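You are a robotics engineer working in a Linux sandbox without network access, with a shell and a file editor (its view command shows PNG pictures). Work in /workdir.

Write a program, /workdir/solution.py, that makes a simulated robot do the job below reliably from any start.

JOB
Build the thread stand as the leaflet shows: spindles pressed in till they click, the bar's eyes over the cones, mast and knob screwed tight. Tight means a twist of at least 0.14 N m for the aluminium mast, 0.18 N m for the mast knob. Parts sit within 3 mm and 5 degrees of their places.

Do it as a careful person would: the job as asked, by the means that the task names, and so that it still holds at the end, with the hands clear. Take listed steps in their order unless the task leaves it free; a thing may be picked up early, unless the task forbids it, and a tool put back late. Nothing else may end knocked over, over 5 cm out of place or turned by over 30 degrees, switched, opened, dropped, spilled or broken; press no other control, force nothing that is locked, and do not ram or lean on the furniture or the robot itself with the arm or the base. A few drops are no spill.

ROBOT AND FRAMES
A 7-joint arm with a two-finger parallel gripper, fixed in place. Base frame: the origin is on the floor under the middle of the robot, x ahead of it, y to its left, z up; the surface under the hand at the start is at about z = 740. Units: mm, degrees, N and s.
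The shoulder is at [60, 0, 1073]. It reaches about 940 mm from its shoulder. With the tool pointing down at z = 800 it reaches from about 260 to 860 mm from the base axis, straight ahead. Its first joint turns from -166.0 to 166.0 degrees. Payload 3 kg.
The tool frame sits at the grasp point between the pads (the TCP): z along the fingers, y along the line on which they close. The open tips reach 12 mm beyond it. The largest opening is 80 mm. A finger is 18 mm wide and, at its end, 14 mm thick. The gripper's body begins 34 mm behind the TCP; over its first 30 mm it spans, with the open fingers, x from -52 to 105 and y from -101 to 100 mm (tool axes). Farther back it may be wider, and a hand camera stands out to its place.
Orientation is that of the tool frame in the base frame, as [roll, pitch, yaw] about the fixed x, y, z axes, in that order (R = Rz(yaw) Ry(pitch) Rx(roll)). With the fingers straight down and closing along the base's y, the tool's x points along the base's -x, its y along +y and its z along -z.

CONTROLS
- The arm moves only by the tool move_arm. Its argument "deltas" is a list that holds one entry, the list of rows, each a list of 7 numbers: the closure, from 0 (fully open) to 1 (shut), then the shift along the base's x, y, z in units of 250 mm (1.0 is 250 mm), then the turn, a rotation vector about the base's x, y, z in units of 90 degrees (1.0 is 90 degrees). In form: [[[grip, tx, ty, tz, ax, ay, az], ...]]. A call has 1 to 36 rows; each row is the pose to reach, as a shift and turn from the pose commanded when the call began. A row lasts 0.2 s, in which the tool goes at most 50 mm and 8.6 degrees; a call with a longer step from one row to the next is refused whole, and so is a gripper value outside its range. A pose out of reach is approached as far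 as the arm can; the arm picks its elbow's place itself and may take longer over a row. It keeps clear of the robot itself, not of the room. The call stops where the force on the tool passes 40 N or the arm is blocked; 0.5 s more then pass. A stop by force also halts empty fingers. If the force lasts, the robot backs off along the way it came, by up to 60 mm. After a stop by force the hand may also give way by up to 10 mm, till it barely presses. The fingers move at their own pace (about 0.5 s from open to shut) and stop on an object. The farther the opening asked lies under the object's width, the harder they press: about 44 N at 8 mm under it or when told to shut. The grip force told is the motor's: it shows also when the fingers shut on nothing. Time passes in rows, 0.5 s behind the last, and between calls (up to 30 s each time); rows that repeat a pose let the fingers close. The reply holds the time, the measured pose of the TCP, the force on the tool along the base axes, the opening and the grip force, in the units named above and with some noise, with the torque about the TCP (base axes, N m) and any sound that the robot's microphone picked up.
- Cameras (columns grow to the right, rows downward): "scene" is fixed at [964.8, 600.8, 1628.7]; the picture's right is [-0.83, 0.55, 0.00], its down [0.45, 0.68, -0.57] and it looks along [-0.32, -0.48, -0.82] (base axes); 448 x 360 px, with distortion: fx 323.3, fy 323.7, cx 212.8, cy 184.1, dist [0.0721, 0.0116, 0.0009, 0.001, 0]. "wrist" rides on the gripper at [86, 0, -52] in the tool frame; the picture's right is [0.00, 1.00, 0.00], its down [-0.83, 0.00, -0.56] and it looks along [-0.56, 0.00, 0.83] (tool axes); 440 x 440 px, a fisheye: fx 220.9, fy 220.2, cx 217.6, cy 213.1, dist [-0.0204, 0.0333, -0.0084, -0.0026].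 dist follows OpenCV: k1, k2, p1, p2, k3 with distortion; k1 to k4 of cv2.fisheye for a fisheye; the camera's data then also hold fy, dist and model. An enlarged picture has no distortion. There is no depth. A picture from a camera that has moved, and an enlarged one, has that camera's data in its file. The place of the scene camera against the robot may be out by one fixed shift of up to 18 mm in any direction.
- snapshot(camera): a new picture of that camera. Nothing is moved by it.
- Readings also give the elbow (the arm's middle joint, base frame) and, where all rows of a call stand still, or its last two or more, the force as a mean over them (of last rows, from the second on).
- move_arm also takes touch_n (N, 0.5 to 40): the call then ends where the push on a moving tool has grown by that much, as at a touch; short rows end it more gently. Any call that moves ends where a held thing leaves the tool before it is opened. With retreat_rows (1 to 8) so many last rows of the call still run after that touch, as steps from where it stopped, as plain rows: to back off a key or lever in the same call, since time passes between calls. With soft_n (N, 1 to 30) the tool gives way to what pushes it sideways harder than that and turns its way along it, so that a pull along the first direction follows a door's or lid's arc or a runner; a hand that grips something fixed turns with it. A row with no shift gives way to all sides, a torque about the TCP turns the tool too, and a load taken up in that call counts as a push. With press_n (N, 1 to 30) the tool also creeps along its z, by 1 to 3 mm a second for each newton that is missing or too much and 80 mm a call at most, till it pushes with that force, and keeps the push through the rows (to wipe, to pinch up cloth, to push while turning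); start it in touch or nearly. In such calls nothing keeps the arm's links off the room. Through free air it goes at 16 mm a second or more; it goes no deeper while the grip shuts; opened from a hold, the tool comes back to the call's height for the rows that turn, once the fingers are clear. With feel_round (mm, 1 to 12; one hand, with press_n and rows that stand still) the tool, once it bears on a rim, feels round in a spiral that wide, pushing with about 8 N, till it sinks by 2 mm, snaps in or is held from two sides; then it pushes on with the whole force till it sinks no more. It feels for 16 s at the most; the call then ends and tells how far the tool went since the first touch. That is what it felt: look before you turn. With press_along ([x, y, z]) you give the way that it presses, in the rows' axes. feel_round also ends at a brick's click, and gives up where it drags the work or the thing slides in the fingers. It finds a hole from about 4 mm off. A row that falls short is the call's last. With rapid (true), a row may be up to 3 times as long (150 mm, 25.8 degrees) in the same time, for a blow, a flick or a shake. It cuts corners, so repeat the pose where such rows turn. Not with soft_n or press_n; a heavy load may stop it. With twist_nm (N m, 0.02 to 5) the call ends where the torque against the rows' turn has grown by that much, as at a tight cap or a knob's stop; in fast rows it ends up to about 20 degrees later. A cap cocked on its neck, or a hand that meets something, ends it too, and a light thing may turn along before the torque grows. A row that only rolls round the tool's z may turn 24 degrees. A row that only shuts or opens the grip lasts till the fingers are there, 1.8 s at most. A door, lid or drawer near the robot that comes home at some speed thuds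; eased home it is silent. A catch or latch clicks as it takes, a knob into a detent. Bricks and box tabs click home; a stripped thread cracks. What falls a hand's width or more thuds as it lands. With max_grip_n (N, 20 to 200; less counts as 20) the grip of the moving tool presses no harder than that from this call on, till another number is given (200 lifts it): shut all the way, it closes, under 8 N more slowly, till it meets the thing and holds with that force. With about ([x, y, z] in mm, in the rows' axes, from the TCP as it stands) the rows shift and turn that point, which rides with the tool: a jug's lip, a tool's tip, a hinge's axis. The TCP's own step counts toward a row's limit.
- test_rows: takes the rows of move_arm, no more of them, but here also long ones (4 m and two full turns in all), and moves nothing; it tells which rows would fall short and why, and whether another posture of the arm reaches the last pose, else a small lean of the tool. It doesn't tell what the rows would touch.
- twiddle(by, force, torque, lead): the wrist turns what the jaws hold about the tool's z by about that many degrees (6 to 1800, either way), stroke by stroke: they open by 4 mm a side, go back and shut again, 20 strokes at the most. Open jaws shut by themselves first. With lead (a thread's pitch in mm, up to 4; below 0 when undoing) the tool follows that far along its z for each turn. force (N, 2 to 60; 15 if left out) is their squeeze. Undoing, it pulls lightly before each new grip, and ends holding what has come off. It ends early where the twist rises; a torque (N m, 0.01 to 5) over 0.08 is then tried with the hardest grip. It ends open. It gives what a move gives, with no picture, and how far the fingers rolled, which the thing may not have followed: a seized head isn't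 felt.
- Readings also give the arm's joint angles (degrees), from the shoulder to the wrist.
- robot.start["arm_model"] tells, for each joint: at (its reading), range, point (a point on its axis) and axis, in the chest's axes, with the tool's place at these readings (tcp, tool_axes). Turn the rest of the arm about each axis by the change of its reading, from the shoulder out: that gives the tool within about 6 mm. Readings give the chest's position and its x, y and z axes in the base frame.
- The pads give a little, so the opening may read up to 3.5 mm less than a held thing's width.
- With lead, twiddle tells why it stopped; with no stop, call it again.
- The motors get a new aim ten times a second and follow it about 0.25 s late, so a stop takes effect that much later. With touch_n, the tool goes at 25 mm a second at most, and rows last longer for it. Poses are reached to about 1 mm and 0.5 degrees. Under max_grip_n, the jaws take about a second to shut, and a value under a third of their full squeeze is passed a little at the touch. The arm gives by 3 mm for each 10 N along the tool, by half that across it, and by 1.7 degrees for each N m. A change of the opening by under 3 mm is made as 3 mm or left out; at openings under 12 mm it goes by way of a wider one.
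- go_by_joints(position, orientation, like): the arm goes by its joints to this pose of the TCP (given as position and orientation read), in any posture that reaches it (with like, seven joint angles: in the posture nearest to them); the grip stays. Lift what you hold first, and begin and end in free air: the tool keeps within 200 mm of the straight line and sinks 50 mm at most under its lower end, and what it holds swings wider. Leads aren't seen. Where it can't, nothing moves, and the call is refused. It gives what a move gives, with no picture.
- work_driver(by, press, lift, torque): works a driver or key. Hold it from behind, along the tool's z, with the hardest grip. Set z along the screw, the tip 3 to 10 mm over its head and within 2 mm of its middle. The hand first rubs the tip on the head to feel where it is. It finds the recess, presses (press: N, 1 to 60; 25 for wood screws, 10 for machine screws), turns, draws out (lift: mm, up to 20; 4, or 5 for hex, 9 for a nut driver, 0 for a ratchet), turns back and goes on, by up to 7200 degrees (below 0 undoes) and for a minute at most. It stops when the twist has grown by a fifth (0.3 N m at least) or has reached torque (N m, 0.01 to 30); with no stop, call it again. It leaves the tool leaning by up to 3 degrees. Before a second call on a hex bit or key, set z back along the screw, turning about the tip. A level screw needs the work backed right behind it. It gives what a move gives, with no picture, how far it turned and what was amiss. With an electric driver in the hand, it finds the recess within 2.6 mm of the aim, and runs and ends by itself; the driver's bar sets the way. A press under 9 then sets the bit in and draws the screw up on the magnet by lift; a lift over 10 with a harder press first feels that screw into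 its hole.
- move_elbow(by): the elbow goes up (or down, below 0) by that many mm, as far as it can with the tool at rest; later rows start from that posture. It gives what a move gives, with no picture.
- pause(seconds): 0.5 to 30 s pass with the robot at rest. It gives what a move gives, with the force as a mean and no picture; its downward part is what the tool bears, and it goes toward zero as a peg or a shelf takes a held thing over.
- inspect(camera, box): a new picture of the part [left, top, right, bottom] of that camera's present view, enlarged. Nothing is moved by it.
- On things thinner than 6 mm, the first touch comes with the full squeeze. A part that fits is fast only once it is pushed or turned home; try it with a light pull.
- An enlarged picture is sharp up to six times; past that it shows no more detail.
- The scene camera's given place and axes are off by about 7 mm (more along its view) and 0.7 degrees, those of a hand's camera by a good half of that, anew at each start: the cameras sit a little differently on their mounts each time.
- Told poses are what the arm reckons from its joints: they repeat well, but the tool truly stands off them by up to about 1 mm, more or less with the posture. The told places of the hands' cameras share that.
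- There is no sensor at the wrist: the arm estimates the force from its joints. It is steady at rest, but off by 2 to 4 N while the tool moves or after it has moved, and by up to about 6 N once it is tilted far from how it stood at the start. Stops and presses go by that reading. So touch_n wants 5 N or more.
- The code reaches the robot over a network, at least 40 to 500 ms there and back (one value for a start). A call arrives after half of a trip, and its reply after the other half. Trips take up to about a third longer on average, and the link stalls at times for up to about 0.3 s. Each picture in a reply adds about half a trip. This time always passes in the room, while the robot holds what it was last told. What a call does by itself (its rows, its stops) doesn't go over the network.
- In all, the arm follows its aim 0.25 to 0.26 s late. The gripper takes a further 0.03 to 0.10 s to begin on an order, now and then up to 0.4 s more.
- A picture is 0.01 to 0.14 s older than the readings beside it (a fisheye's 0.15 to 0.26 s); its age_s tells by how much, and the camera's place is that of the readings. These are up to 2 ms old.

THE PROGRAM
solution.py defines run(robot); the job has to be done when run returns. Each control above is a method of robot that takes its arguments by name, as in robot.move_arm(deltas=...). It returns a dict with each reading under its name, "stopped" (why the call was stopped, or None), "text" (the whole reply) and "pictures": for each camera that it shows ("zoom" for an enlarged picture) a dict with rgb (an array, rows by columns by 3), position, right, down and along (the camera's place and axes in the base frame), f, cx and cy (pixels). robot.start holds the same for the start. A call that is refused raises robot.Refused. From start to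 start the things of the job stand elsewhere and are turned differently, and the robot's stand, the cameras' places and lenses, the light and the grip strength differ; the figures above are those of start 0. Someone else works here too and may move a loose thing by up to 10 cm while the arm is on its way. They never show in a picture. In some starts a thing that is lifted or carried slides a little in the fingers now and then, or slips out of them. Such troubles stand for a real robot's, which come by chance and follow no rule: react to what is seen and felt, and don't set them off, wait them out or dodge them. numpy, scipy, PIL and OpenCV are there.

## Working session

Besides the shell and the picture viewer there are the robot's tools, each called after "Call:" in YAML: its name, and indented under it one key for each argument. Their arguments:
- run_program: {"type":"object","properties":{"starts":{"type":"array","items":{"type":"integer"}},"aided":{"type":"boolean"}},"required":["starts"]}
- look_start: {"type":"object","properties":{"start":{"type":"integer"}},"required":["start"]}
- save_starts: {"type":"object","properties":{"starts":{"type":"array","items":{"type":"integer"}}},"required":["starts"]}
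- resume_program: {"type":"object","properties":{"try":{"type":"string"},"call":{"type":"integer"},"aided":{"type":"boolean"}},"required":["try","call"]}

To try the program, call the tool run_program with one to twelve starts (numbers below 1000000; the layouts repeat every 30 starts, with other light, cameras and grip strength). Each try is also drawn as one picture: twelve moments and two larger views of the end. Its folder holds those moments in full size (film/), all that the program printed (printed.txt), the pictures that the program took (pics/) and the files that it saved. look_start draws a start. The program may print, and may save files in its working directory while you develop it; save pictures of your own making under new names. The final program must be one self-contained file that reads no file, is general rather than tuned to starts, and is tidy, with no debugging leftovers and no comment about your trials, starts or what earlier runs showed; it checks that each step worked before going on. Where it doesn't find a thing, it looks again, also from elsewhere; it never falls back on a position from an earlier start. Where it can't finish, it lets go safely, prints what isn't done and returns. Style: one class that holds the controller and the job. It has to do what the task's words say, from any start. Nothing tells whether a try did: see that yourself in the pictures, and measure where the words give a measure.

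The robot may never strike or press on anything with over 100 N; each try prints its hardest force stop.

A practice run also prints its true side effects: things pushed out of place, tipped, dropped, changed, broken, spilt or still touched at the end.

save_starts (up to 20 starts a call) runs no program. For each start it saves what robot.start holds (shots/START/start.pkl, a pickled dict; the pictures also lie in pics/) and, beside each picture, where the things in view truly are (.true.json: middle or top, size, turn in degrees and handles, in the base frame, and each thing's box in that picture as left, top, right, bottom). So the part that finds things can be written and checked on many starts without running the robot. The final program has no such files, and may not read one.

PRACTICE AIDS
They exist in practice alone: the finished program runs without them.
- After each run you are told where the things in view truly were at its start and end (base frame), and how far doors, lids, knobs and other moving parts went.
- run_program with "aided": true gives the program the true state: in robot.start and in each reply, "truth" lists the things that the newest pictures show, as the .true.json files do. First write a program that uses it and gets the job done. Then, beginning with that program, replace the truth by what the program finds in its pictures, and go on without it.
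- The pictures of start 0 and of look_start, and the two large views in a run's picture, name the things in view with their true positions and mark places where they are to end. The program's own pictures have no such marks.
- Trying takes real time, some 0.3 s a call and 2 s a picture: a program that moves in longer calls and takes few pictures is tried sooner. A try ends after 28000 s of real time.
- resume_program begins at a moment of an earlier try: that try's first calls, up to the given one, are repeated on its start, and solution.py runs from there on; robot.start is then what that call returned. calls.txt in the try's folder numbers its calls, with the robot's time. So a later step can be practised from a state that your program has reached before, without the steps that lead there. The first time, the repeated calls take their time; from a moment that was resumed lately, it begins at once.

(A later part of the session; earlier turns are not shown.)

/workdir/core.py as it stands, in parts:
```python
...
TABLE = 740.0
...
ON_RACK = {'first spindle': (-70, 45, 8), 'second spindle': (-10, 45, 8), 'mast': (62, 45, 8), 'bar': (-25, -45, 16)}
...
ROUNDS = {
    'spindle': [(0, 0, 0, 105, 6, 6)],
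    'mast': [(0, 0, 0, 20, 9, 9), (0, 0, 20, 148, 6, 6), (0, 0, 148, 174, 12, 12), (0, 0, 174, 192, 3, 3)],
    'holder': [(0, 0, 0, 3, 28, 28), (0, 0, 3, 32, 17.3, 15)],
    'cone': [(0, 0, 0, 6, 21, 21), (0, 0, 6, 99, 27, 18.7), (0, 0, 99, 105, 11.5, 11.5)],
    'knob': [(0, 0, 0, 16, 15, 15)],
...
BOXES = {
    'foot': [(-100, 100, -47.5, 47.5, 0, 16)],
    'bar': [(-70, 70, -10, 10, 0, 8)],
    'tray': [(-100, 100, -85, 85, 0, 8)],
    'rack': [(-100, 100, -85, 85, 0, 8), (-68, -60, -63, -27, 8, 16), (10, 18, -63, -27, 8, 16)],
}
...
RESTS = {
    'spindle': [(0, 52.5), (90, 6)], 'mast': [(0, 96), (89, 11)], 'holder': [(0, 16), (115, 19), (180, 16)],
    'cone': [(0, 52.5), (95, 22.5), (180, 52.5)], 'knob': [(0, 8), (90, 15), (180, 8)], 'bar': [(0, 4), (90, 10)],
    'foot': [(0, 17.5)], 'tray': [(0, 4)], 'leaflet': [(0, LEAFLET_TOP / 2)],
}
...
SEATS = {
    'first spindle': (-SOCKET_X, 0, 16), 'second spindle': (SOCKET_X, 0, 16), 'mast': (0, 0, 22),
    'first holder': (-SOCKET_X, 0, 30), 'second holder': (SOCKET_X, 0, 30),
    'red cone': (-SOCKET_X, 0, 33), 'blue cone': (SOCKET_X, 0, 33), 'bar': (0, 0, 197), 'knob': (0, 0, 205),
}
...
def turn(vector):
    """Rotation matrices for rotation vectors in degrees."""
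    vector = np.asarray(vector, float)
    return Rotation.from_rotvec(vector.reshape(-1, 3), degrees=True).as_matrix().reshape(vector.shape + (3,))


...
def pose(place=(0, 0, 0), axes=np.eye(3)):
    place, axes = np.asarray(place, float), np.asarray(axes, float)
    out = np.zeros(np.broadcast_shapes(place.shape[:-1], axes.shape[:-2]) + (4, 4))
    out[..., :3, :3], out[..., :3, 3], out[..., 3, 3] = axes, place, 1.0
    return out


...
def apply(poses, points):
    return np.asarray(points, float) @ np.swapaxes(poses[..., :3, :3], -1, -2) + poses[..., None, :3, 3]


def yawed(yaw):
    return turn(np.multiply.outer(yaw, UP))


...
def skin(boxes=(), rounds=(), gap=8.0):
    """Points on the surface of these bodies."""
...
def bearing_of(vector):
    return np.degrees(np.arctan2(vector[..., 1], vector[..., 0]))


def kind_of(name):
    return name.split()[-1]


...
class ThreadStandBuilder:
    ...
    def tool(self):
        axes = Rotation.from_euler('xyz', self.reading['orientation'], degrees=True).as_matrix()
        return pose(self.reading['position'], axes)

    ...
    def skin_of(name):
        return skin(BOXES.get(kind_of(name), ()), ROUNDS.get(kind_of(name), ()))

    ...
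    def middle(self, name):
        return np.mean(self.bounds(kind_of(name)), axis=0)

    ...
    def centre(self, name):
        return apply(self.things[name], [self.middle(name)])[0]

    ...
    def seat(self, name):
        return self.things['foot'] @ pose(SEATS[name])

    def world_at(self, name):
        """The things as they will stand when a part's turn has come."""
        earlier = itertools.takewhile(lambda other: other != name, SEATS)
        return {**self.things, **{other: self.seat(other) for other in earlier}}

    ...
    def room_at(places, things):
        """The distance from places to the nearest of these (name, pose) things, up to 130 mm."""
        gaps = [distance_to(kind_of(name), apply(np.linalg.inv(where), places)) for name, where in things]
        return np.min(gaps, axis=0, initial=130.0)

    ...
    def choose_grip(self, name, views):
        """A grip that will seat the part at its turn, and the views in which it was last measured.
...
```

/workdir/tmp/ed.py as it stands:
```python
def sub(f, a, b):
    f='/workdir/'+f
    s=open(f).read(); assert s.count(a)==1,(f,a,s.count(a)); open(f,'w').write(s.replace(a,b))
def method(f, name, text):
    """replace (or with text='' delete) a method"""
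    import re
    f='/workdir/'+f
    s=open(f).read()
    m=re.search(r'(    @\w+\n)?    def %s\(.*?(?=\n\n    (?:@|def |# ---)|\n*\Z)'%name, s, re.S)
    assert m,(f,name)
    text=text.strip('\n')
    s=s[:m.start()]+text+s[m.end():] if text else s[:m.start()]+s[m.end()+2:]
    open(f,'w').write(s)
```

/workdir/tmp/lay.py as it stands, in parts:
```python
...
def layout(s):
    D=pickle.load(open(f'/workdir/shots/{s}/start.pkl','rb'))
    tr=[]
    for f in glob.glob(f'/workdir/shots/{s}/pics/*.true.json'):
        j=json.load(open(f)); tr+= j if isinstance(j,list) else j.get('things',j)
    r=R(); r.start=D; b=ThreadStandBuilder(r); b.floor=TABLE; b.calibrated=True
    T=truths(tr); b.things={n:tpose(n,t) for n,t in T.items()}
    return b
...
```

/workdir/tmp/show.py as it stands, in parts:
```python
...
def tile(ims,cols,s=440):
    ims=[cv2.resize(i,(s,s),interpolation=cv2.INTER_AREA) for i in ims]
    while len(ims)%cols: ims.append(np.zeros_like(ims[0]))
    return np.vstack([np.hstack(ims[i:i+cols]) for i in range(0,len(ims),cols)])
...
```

```bash
cd /workdir/tmp && cat lay.py p6.py; grep -h DROPPED ../runs/0{21,22,32,40}_start*/full.txt 2>/dev/null | cut -c1-200
```

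```text
from off import *
import json
def layout(s):
    D=pickle.load(open(f'/workdir/shots/{s}/start.pkl','rb'))
    tr=[]
    for f in glob.glob(f'/workdir/shots/{s}/pics/*.true.json'):
        j=json.load(open(f)); tr+= j if isinstance(j,list) else j.get('things',j)
    r=R(); r.start=D; b=ThreadStandBuilder(r); b.floor=TABLE; b.calibrated=True
    T=truths(tr); b.things={n:tpose(n,t) for n,t in T.items()}
    return b
if __name__=='__main__':
  for s in range(20):
    b=layout(s); f=b.things.get('foot'); L=b.things.get('leaflet')
    if f is None: print(s,'no foot',list(b.things)); continue
    sh=b.joint_points[0]
    print(s, sh, 'foot',f[:2,3], round(bearing_of(f[:3,0])), 'r',round(np.hypot(*(f[:2,3]-sh[:2]))), [round(np.hypot(*(b.seat(n)[:2,3]-sh[:2]))) for n in ('red cone','blue cone')], 'leaf', None if L is None else (round(np.hypot(*(L[:2,3]-sh[:2]))), round(np.linalg.norm(L[:2,3]-f[:2,3]))), len(b.things))
#S=loadlog('023_start16'); b=S[0]
#d=np.array([b.forward(e['joints'][None])[0][0,:3,3]-e['tool'][:3,3] for e in S[1]]); print(d.mean(0),d.std(0),np.abs(d).max(0))
from lay import *
for s in range(20):
    b=layout(s); name='mast'
    things={k:v for k,v in b.world_at(name).items() if k!='mast'}
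    things[name]=b.seat(name)
    out=[]
    for m,h in b.holds(name):
        if angle_between(h[:3,2],-UP)<50: continue
        t=b.seat_tool(name,h,things)
        out.append('--' if t is None else f'{t[0]:.0f}')
    print(s,out)
[152s cpu 38] DROPPED first spindle from [645.   58.2 881.5] [([678.0, 52.0, 757.0], -153.0), ([632.0, 205.0, 800.0], 96.0)]
[106s cpu 23] DROPPED first spindle from [552.  445.2 879.6] [([523.0, 416.0, 762.0], -161.0), ([334.0, 606.0, 800.0], 138.0)]
[350s cpu 51] DROPPED second spindle from [391.7 514.1 880.9] [([551.0, 445.0, 809.0], 130.0), ([387.0, 493.0, 746.0], -79.0)]
[675s cpu 190] DROPPED mast from [314.  422.4 976.3] [([281.0, 654.0, 844.0], 138.0)]
[896s cpu 204] DROPPED first holder from [617.4 288.  900.9] [([623.0, 237.0, 760.0], -126.0), ([694.0, 300.0, 764.0], 124.0)]
[1054s cpu 221] DROPPED red cone from [607.9 384.9 926.4] [([608.0, 368.0, 792.0], -137.0), ([809.0, 267.0, 800.0], -130.0)]
[1173s cpu 232] DROPPED bar from [351.  571.4 839.4] [([370.0, 604.0, 752.0], 137.0)]
[1291s cpu 248] DROPPED knob from [521.7 503.  983. ] [([475.0, 530.0, 748.0], -150.0)]
[92s cpu 27] DROPPED first spindle from [615.9 122.4 880.7] [([630.0, 126.0, 762.0], 9.0), ([631.0, 315.0, 800.0], 90.0)]
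[452s cpu 82] DROPPED second spindle from [647.1 199.1 881.9] [([425.0, 376.0, 746.0], 41.0), ([669.0, 170.0, 746.0], 6.0)]
[739s cpu 115] DROPPED mast from [635.  273.3 966.4] [([664.0, 427.0, 755.0], 174.0)]
[1144s cpu 224] DROPPED second holder from [752.4 -30.5 905.5] [([688.0, -284.0, 764.0], 89.0), ([754.0, -60.0, 756.0], -65.0)]
[228s cpu 29] DROPPED second spindle from [659.1 113.1 881.1] [([613.0, 96.0, 809.0], 73.0), ([804.0, 114.0, 746.0], -168.0)]
[339s cpu 40] DROPPED mast from [702.4 356.3 996.8] []
[192s cpu 29] DROPPED second spindle from [720.4  69.7 880.8] [([653.0, -29.0, 809.0], 150.0), ([738.0, 45.0, 762.0], 52.0)]
[315s cpu 43] DROPPED mast from [647.6 198.  966.2] []
[166s cpu 24] DROPPED mast from [384.4 560.7 996.8] [([432.0, 552.0, 761.0], 79.0)]
[164s cpu 23] DROPPED mast from [693.5  39.8 967.6] [([680.0, 85.0, 836.0], 79.0)]
[186s cpu 22] DROPPED mast from [273.2 643.8 996.3] [([234.0, 674.0, 836.0], 117.0)]
[198s cpu 23] DROPPED mast from [408.7 622.1 997.4] [([483.0, 688.0, 754.0], 104.0)]
[450s cpu 52] DROPPED first holder from [556.4 404.3 946.3] [([784.0, 178.0, 762.0], -57.0), ([559.0, 397.0, 756.0], -94.0)]
[572s cpu 63] DROPPED second holder from [731.5 308.9 901.6] [([740.0, 285.0, 764.0], -91.0), ([547.0, 543.0, 786.0], -41.0)]
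[831s cpu 84] DROPPED bar from [494.9 513.  944.6] [([471.0, 522.0, 749.0], 132.0)]
[944s cpu 101] DROPPED knob from [332.5 469.2 944.2] [([331.0, 464.0, 748.0], 178.0)]
[388s cpu 53] DROPPED first holder from [598.6 279.2 998.4] [([756.0, 497.0, 760.0], -39.0), ([648.0, 400.0, 761.0], -1.0)]
[574s cpu 102] DROPPED second holder from [644.4 420.4 860.4] [([752.0, 511.0, 759.0], -51.0), ([648.0, 399.0, 761.0], -2.0)]
[790s cpu 129] DROPPED bar from [382.7 577.2 923.1] [([373.0, 572.0, 744.0], 138.0)]
[561s cpu 100] DROPPED first holder from [594.8 281.5 897.1] [([608.0, 272.0, 756.0], 178.0), ([672.0, 370.0, 764.0], -27.0)]
[666s cpu 111] DROPPED second holder from [579.5 541.6 945. ] [([477.0, 517.0, 786.0], -81.0), ([596.0, 503.0, 756.0], -47.0)]
[946s cpu 141] DROPPED bar from [405.2 561.9 952.3] [([390.0, 626.0, 744.0], 87.0)]
[1052s cpu 157] DROPPED knob from [538.5 601.3 994.5] []
[379s cpu 41] DROPPED first holder from [434.3 355.8 946.2] [([446.0, 339.0, 756.0], -127.0), ([683.0, 413.0, 764.0], -150.0)]
[487s cpu 53] DROPPED second holder from [598.1 461.3 946.3] [([449.0, 435.0, 786.0], 31.0), ([623.0, 439.0, 764.0], -119.0)]
[699s cpu 73] DROPPED bar from [307.6 600.1 877.4] [([284.0, 634.0, 752.0], 125.0)]
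[805s cpu 90] DROPPED knob from [325.8 479.  959.2] [([403.0, 509.0, 764.0], -37.0)]
```

```bash
cd /workdir/tmp && cat > cov.py <<'EOF'
import os; os.environ['OMP_NUM_THREADS']='1'; os.environ['OPENBLAS_NUM_THREADS']='1'
from lay import *
class Fake(ThreadStandBuilder):
    def locate(self, name): return []
    def colour_share(self, views, places, colour, size):
        return 1.0*(np.abs((bearing_of(places)-bearing_of(self.centre('foot'))+180)%360-180)<45)
    def pick_up(self, name, tool, in_hand, views): self.held,self.in_hand=name,in_hand; self.ops.append('pick '+name)
    def put_down(self, tool): self.things[self.held]=tool@self.in_hand; self.held=None
    def set_opening(self,w): self.reading=dict(self.reading,gripper_width=w)
    def travel(self,g): pass
    def lift_elbow(self): pass
    def slide(self,*a,**k): pass
    def rise(self,h): pass
    def shove(self,name,*a):
        ok=super().shove(name,*a)
        if ok:
            self.ops.append('shove')
            w=self.things[name]
            if name=='bar' and w[2,2]<0.7:
                c=self.centre(name); self.things[name]=pose((c[0],c[1],c[2]-10),yawed(bearing_of(w[:3,0])))
        return ok
REST={'holder':[.5,.35,.15],'knob':[.5,.1,.4],'bar':[.8,.2],'cone':[.25,.73,.02],'spindle':[0,1],'mast':[0,1]}
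NAMESQ=['first holder','second holder','knob','bar','red cone','blue cone','first spindle','second spindle','mast']
def case(i):
    rng=np.random.default_rng(i); s=i%20; name=NAMESQ[(i//20+i)%9]; kind=kind_of(name)
    b=layout(s); b.__class__=Fake; b.ops=[]
    if any(n not in b.things for n in ('foot','leaflet',name)): return None
    if 'rack' not in b.things and 'mast' in b.things: b.things['rack']=b.things['mast']@pose(-np.array(ON_RACK['mast'],float))
    start=b.centre(name); b.things=b.world_at(name); b.built=list(itertools.takewhile(lambda o:o!=name,SEATS))
    for n in b.things:
        if kind_of(n) in('holder','knob','cone') and n not in b.built:
            c=b.centre(n); h=b.middle(n)[2]
            if kind_of(n)=='cone' and c[2]<780:
                ax=yawed(bearing_of(b.things[n][:3,0]))@turn([95.,0,0]); b.things[n]=pose(c-ax@b.middle(n),ax)
    k=rng.choice(len(REST[kind]),p=REST[kind]); tilt,h=RESTS[kind][k]
    body=b.skin_of(name); others=[(n,w) for n,w in b.things.items() if n!=name]
    for _ in range(300):
        t=rng.uniform(.1,1); p=start*(1-t)+t*b.seat(name)[:3,3]+rng.normal(size=3)*rng.choice([25,50,90])
        ax=yawed(rng.uniform(0,360))@turn([float(tilt),0,0])
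        for sup in (0,8,16):
            w=pose(np.r_[p[:2],TABLE+sup+h]-ax@b.middle(name),ax)
            if b.room_at(apply(w,body),others).min()>-1.5 and (sup==0 or b.room_at(np.r_[p[:2],TABLE+sup-1][None],others)[0]<0): break
        else: continue
        break
    else: return None
    b.things[name]=w; b.overviews=[]; b.aim=b.tool
    return b,name,s,tilt
def solve(b,name):
    for _ in range(2):
        try:
            b.choose_grip(name,[]); return 'ok'
        except Setback as e: msg=str(e)
    return msg
def one(i):
    c=case(i)
    if not c: return
    b,name,s,tilt=c; t0=time.process_time(); p=b.centre(name); L=apply(np.linalg.inv(b.things['leaflet']),[p])[0]; F=apply(np.linalg.inv(b.things['foot']),[p])[0]
    res=solve(b,name)
    print(i,s,name.replace(' ','_'),tilt,'OK' if res=='ok' else 'FAIL',f'r={np.hypot(p[0]-60,p[1]):.0f} leaf={L[:2].round()} foot={F[:2].round()} z={p[2]:.0f} {time.process_time()-t0:.0f}s',b.ops,flush=True)
if __name__=='__main__':
    from multiprocessing import Pool
    ids=eval(sys.argv[1])
    with Pool(2) as P: list(P.imap_unordered(one,ids))
EOF
timeout 570 python3 cov.py "range(180)" > cov0.txt 2>&1; wc -l cov0.txt; grep -c OK cov0.txt; grep -v OK cov0.txt | cut -c1-200
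```

```text
81 cov0.txt
60
3 3 bar 0 FAIL r=768 leaf=[ 126. -175.] foot=[-13. 128.] z=744 12s []
5 5 blue_cone 95 FAIL r=834 leaf=[-152. -291.] foot=[-176.  -31.] z=762 8s []
11 11 knob 0 FAIL r=609 leaf=[  23. -108.] foot=[ 30. -10.] z=764 10s []
12 12 bar 0 FAIL r=740 leaf=[  94. -192.] foot=[198.  98.] z=744 16s []
16 16 second_spindle 90 FAIL r=836 leaf=[ 229. -257.] foot=[104.  96.] z=746 13s ['shove']
23 3 first_spindle 90 FAIL r=799 leaf=[ 113. -208.] foot=[ 23. 125.] z=746 25s ['shove', 'shove']
28 8 knob 180 FAIL r=613 leaf=[ -30. -167.] foot=[-27.  -4.] z=764 5s []
24 4 second_spindle 90 FAIL r=705 leaf=[ 292. -115.] foot=[323.  78.] z=754 62s ['shove']
34 14 mast 89 FAIL r=788 leaf=[  69. -301.] foot=[-23. -32.] z=767 4s ['shove']
41 1 second_spindle 90 FAIL r=856 leaf=[ 106. -374.] foot=[-109.  147.] z=746 12s ['shove']
32 12 first_spindle 90 FAIL r=624 leaf=[ -39. -115.] foot=[48. 66.] z=746 78s ['shove', 'shove', 'shove', 'shove', 'shove', 'shove', 'shove', 'shove', 'shove', 'shove']
46 6 bar 90 FAIL r=872 leaf=[ 202. -244.] foot=[133. 260.] z=750 18s ['shove']
51 11 mast 89 FAIL r=597 leaf=[ 52. -94.] foot=[ 60. -20.] z=767 4s []
55 15 bar 90 FAIL r=870 leaf=[  96. -381.] foot=[  82. -173.] z=750 5s []
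59 19 second_spindle 90 FAIL r=639 leaf=[  68. -157.] foot=[ 38. -23.] z=762 20s []
62 2 knob 180 FAIL r=651 leaf=[  81. -121.] foot=[ 41. -32.] z=764 5s []
63 3 bar 0 FAIL r=837 leaf=[ 153. -241.] foot=[ 41. 174.] z=744 11s []
72 12 bar 90 FAIL r=667 leaf=[  18. -143.] foot=[109.  84.] z=750 35s ['shove', 'shove', 'shove']
78 18 first_holder 0 FAIL r=628 leaf=[ -96. -130.] foot=[-1.  3.] z=772 16s []
80 0 bar 0 FAIL r=742 leaf=[ 197. -226.] foot=[163. -12.] z=744 43s ['shove', 'shove', 'shove']
84 4 second_spindle 90 FAIL r=934 leaf=[ 152. -392.] foot=[ 129. -164.] z=746 8s []
```

```bash
cd /workdir/tmp && cat > covp.py <<'EOF'
from cov import *
def top(b,name,label):
    im=np.full((400,400,3),255,np.uint8); c=b.centre(name)[:2]; sh=b.joint_points[0][:2]
    R=yawed(-bearing_of(np.r_[c-sh,0])+90)[:2,:2]
    px=lambda P:np.round(((np.asarray(P)[...,:2]-c)@R.T)*(0.8,-0.8)+200).astype(int)
    for r in (700,800,900): cv2.circle(im,tuple(map(int,px(sh))),int(r*.8),(200,200,255),1)
    L=b.things['leaflet']; cv2.polylines(im,[px(apply(L,[(-210,0,0),(210,0,0),(210,153,0),(-210,153,0)]))],True,(0,0,0),1)
    for n,w in sorted(b.things.items(),key=lambda it:(it[0]==name,it[0] in SEATS)):
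        if n=='leaflet': continue
        P=apply(w,skin(BOXES.get(kind_of(n),()),ROUNDS.get(kind_of(n),()),gap=4.0))
        for p,z in zip(px(P),P[:,2]): cv2.circle(im,tuple(map(int,p)),1,(255,0,0) if n==name else (0,0,0) if z>800 else (0,150,0) if z>762 else (190,190,190),-1)
    cv2.putText(im,label,(3,14),0,0.45,(0,0,255),1); cv2.rectangle(im,(0,0),(399,399),(0,0,0)); return im
if __name__=='__main__':
    ims=[]
    for i in eval(sys.argv[1]):
        b,name,s,tilt=case(i); ims.append(top(b,name,f'{i} {name} {tilt}'))
    Image.fromarray(tile(ims,5,320)).save('a.png')
EOF
python3 covp.py "[3,5,11,12,16,23,28,24,34,41,32,46,51,55,59,62,63,72,80,84]"
```

```text
(no output)
```

View /workdir/tmp/a.png

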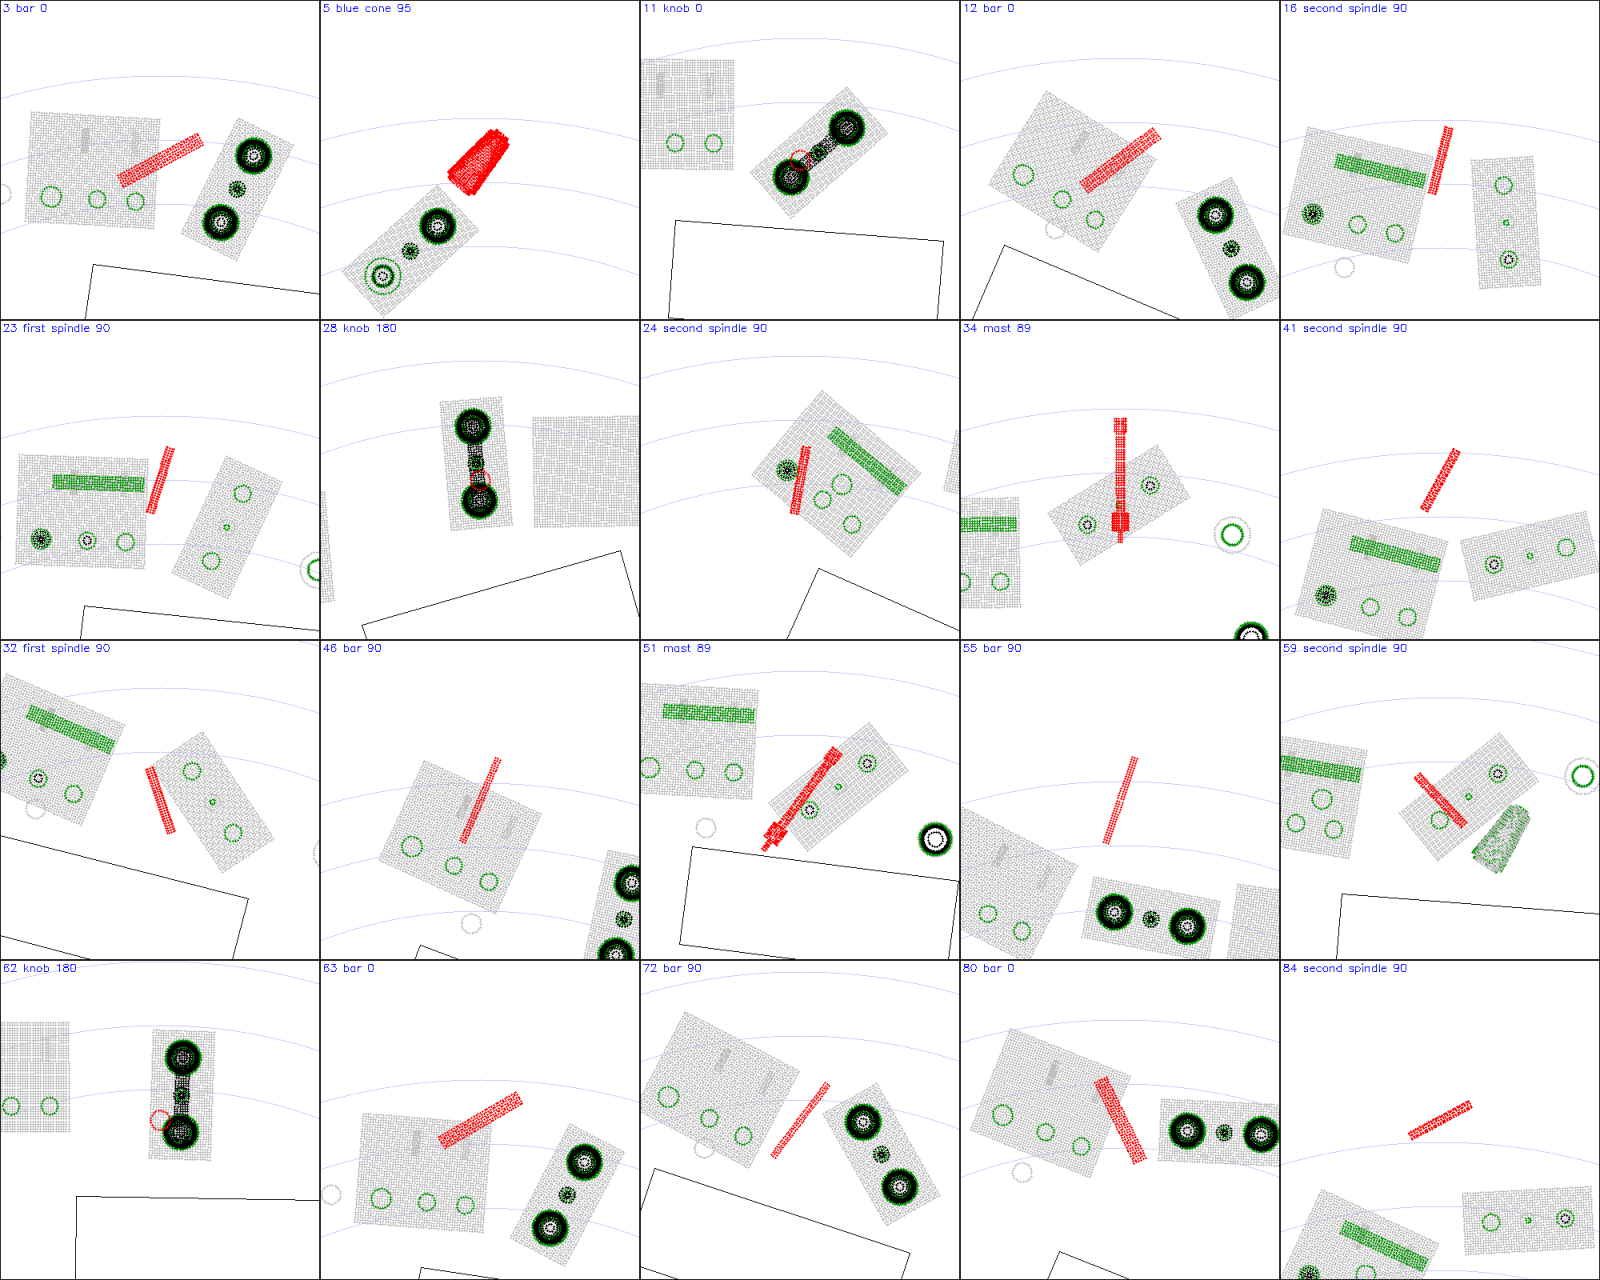

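```bash
cd /workdir/tmp && python3 - <<'EOF'
from ed import *
sub('tmp/cov.py',"body=b.skin_of(name); others","body=b.skin_of(name); body=np.vstack([body,(body-b.middle(name))*(1,1,.3)+b.middle(name),(body-b.middle(name))*(.3,.3,1)+b.middle(name)]); others")
sub('tmp/cov.py',"if b.room_at(apply(w,body),others).min()>-1.5 and","if b.room_at(apply(w,body),others).min()>-1.2 and min(b.room_at(apply(v,b.skin_of(n)),[(name,w)]).min() for n,v in others if n!='leaflet')>-1.2 and")
EOF
nohup python3 cov.py "range(270)" > cov0.txt 2>&1 &
sleep 570; wc -l cov0.txt
```

```text
81 cov0.txt
```

```bash
sleep 575; cd /workdir/tmp; wc -l cov0.txt
```

```text
128 cov0.txt
```

```bash
sleep 500; cd /workdir/tmp; wc -l cov0.txt; cat > covs.sh <<'EOF'
sed -E 's/(first|second|red|blue)_//' $1 | awk '{k=$3" "$4; n[k]++; if($5=="FAIL")f[k]++} END{for(k in n)print k, f[k]+0"/"n[k]}' | sort
EOF
bash covs.sh cov0.txt; grep FAIL cov0.txt | sort -k3 | cut -c1-150
```

```text
190 cov0.txt
bar 0 7/17
bar 90 6/7
cone 0 0/8
cone 180 0/1
cone 95 2/31
holder 0 1/23
holder 115 4/19
holder 180 0/5
knob 0 0/7
knob 180 2/9
knob 90 0/1
mast 89 3/16
spindle 90 16/46
192 12 bar 0 FAIL r=560 leaf=[-143.  -68.] foot=[-62.  32.] z=760 14s []
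132 12 bar 0 FAIL r=652 leaf=[ -55. -148.] foot=[57. 31.] z=760 9s []
175 15 bar 0 FAIL r=714 leaf=[ -35. -240.] foot=[-49. -33.] z=760 17s ['shove']
80 0 bar 0 FAIL r=771 leaf=[  95. -287.] foot=[ 47. -37.] z=760 18s ['shove']
166 6 bar 0 FAIL r=799 leaf=[ -24. -223.] foot=[80. 39.] z=760 12s []
3 3 bar 0 FAIL r=903 leaf=[ 303. -274.] foot=[ 23. 327.] z=744 11s []
63 3 bar 0 FAIL r=946 leaf=[ 205. -343.] foot=[120. 256.] z=744 10s []
158 18 bar 90 FAIL r=630 leaf=[  26. -132.] foot=[-101.   71.] z=750 18s ['shove']
98 18 bar 90 FAIL r=643 leaf=[  17. -147.] foot=[-86.  79.] z=750 19s ['shove', 'shove']
72 12 bar 90 FAIL r=667 leaf=[  18. -143.] foot=[109.  84.] z=750 36s ['shove', 'shove', 'shove']
55 15 bar 90 FAIL r=870 leaf=[  96. -381.] foot=[  82. -173.] z=750 5s []
46 6 bar 90 FAIL r=872 leaf=[ 202. -244.] foot=[133. 260.] z=758 17s ['shove', 'shove']
183 3 bar 90 FAIL r=885 leaf=[  33. -298.] foot=[134.  79.] z=750 5s []
5 5 blue_cone 95 FAIL r=834 leaf=[-152. -291.] foot=[-176.  -31.] z=762 6s []
108 8 blue_cone 95 FAIL r=879 leaf=[-236. -373.] foot=[ 216. -167.] z=762 6s []
138 18 first_holder 115 FAIL r=538 leaf=[-86. -41.] foot=[-57. -66.] z=759 8s []
43 3 first_holder 115 FAIL r=601 leaf=[-245.   51.] foot=[-106. -297.] z=759 641s ['shove', 'pick red cone', 'pick red cone', 'pick red cone', 'pick r
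86 6 first_holder 115 FAIL r=643 leaf=[-436.   20.] foot=[-218. -335.] z=759 941s ['pick red cone', 'pick red cone', 'pick red cone', 'pick red cone',
152 12 first_spindle 90 FAIL r=554 leaf=[-110.  -58.] foot=[-43.  62.] z=746 7s []
178 18 first_spindle 90 FAIL r=608 leaf=[  54. -107.] foot=[-139.   65.] z=754 24s ['shove']
92 12 first_spindle 90 FAIL r=612 leaf=[ 71. -63.] foot=[ 94. 179.] z=754 46s ['shove', 'shove']
32 12 first_spindle 90 FAIL r=624 leaf=[ -39. -115.] foot=[48. 66.] z=746 59s ['shove', 'shove', 'shove', 'shove', 'shove', 'shove', 'shove', 'shove',
135 15 first_spindle 90 FAIL r=727 leaf=[  73. -240.] foot=[ 59. -33.] z=762 61s ['shove', 'shove', 'shove', 'shove', 'shove', 'shove', 'shove', 'shov
23 3 first_spindle 90 FAIL r=799 leaf=[ 113. -208.] foot=[ 23. 125.] z=746 20s ['shove', 'shove']
160 0 first_spindle 90 FAIL r=812 leaf=[  79. -334.] foot=[ 17. -75.] z=746 43s ['shove', 'shove', 'shove', 'shove', 'shove', 'shove', 'shove', 'shove
100 0 first_spindle 90 FAIL r=864 leaf=[ -56. -400.] foot=[-133.  -94.] z=746 6s []
131 11 knob 180 FAIL r=533 leaf=[ 77. -25.] foot=[127.  10.] z=748 3s []
105 5 knob 180 FAIL r=592 leaf=[ 33. -57.] foot=[106.  64.] z=748 3s []
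51 11 mast 89 FAIL r=597 leaf=[ 52. -94.] foot=[ 60. -20.] z=767 3s []
25 5 mast 89 FAIL r=706 leaf=[ 109. -162.] foot=[112. -65.] z=751 12s ['shove', 'shove', 'shove', 'shove', 'shove', 'shove', 'shove', 'shove', 'shove'
102 2 mast 89 FAIL r=877 leaf=[ 221. -333.] foot=[-169. -176.] z=751 4s ['shove', 'shove']
164 4 second_holder 0 FAIL r=922 leaf=[-362. -314.] foot=[-358.   19.] z=756 6s []
96 16 second_holder 115 FAIL r=768 leaf=[-119. -221.] foot=[ -55. -216.] z=759 259s ['pick blue cone', 'pick red cone', 'shove', 'pick red cone', 'pic
59 19 second_spindle 90 FAIL r=639 leaf=[  68. -157.] foot=[ 38. -23.] z=762 18s []
24 4 second_spindle 90 FAIL r=705 leaf=[ 292. -115.] foot=[323.  78.] z=754 48s ['shove']
101 1 second_spindle 90 FAIL r=745 leaf=[  67. -267.] foot=[-112.   34.] z=746 9s ['shove']
16 16 second_spindle 90 FAIL r=836 leaf=[ 229. -257.] foot=[104.  96.] z=746 9s ['shove']
144 4 second_spindle 90 FAIL r=845 leaf=[ 218. -288.] foot=[215. -76.] z=746 41s ['shove', 'shove', 'shove']
41 1 second_spindle 90 FAIL r=856 leaf=[ 106. -374.] foot=[-109.  147.] z=746 10s ['shove']
84 4 second_spindle 90 FAIL r=934 leaf=[ 152. -392.] foot=[ 129. -164.] z=746 9s []
161 1 second_spindle 90 FAIL r=935 leaf=[ -15. -461.] foot=[ 35. 185.] z=746 5s []
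```

```bash
cd /workdir/tmp; pkill -f cov.py; wc -l cov0.txt; F=$(grep FAIL cov0.txt | sort -k3 | awk '{printf "%s,",$1}'); echo $F > fails.txt; python3 covp.py "[192,132,175,80,166,158,98,138,43,86,96,152,178,92,135,160,131,105,25,101]"
```

```text
195 cov0.txt
```

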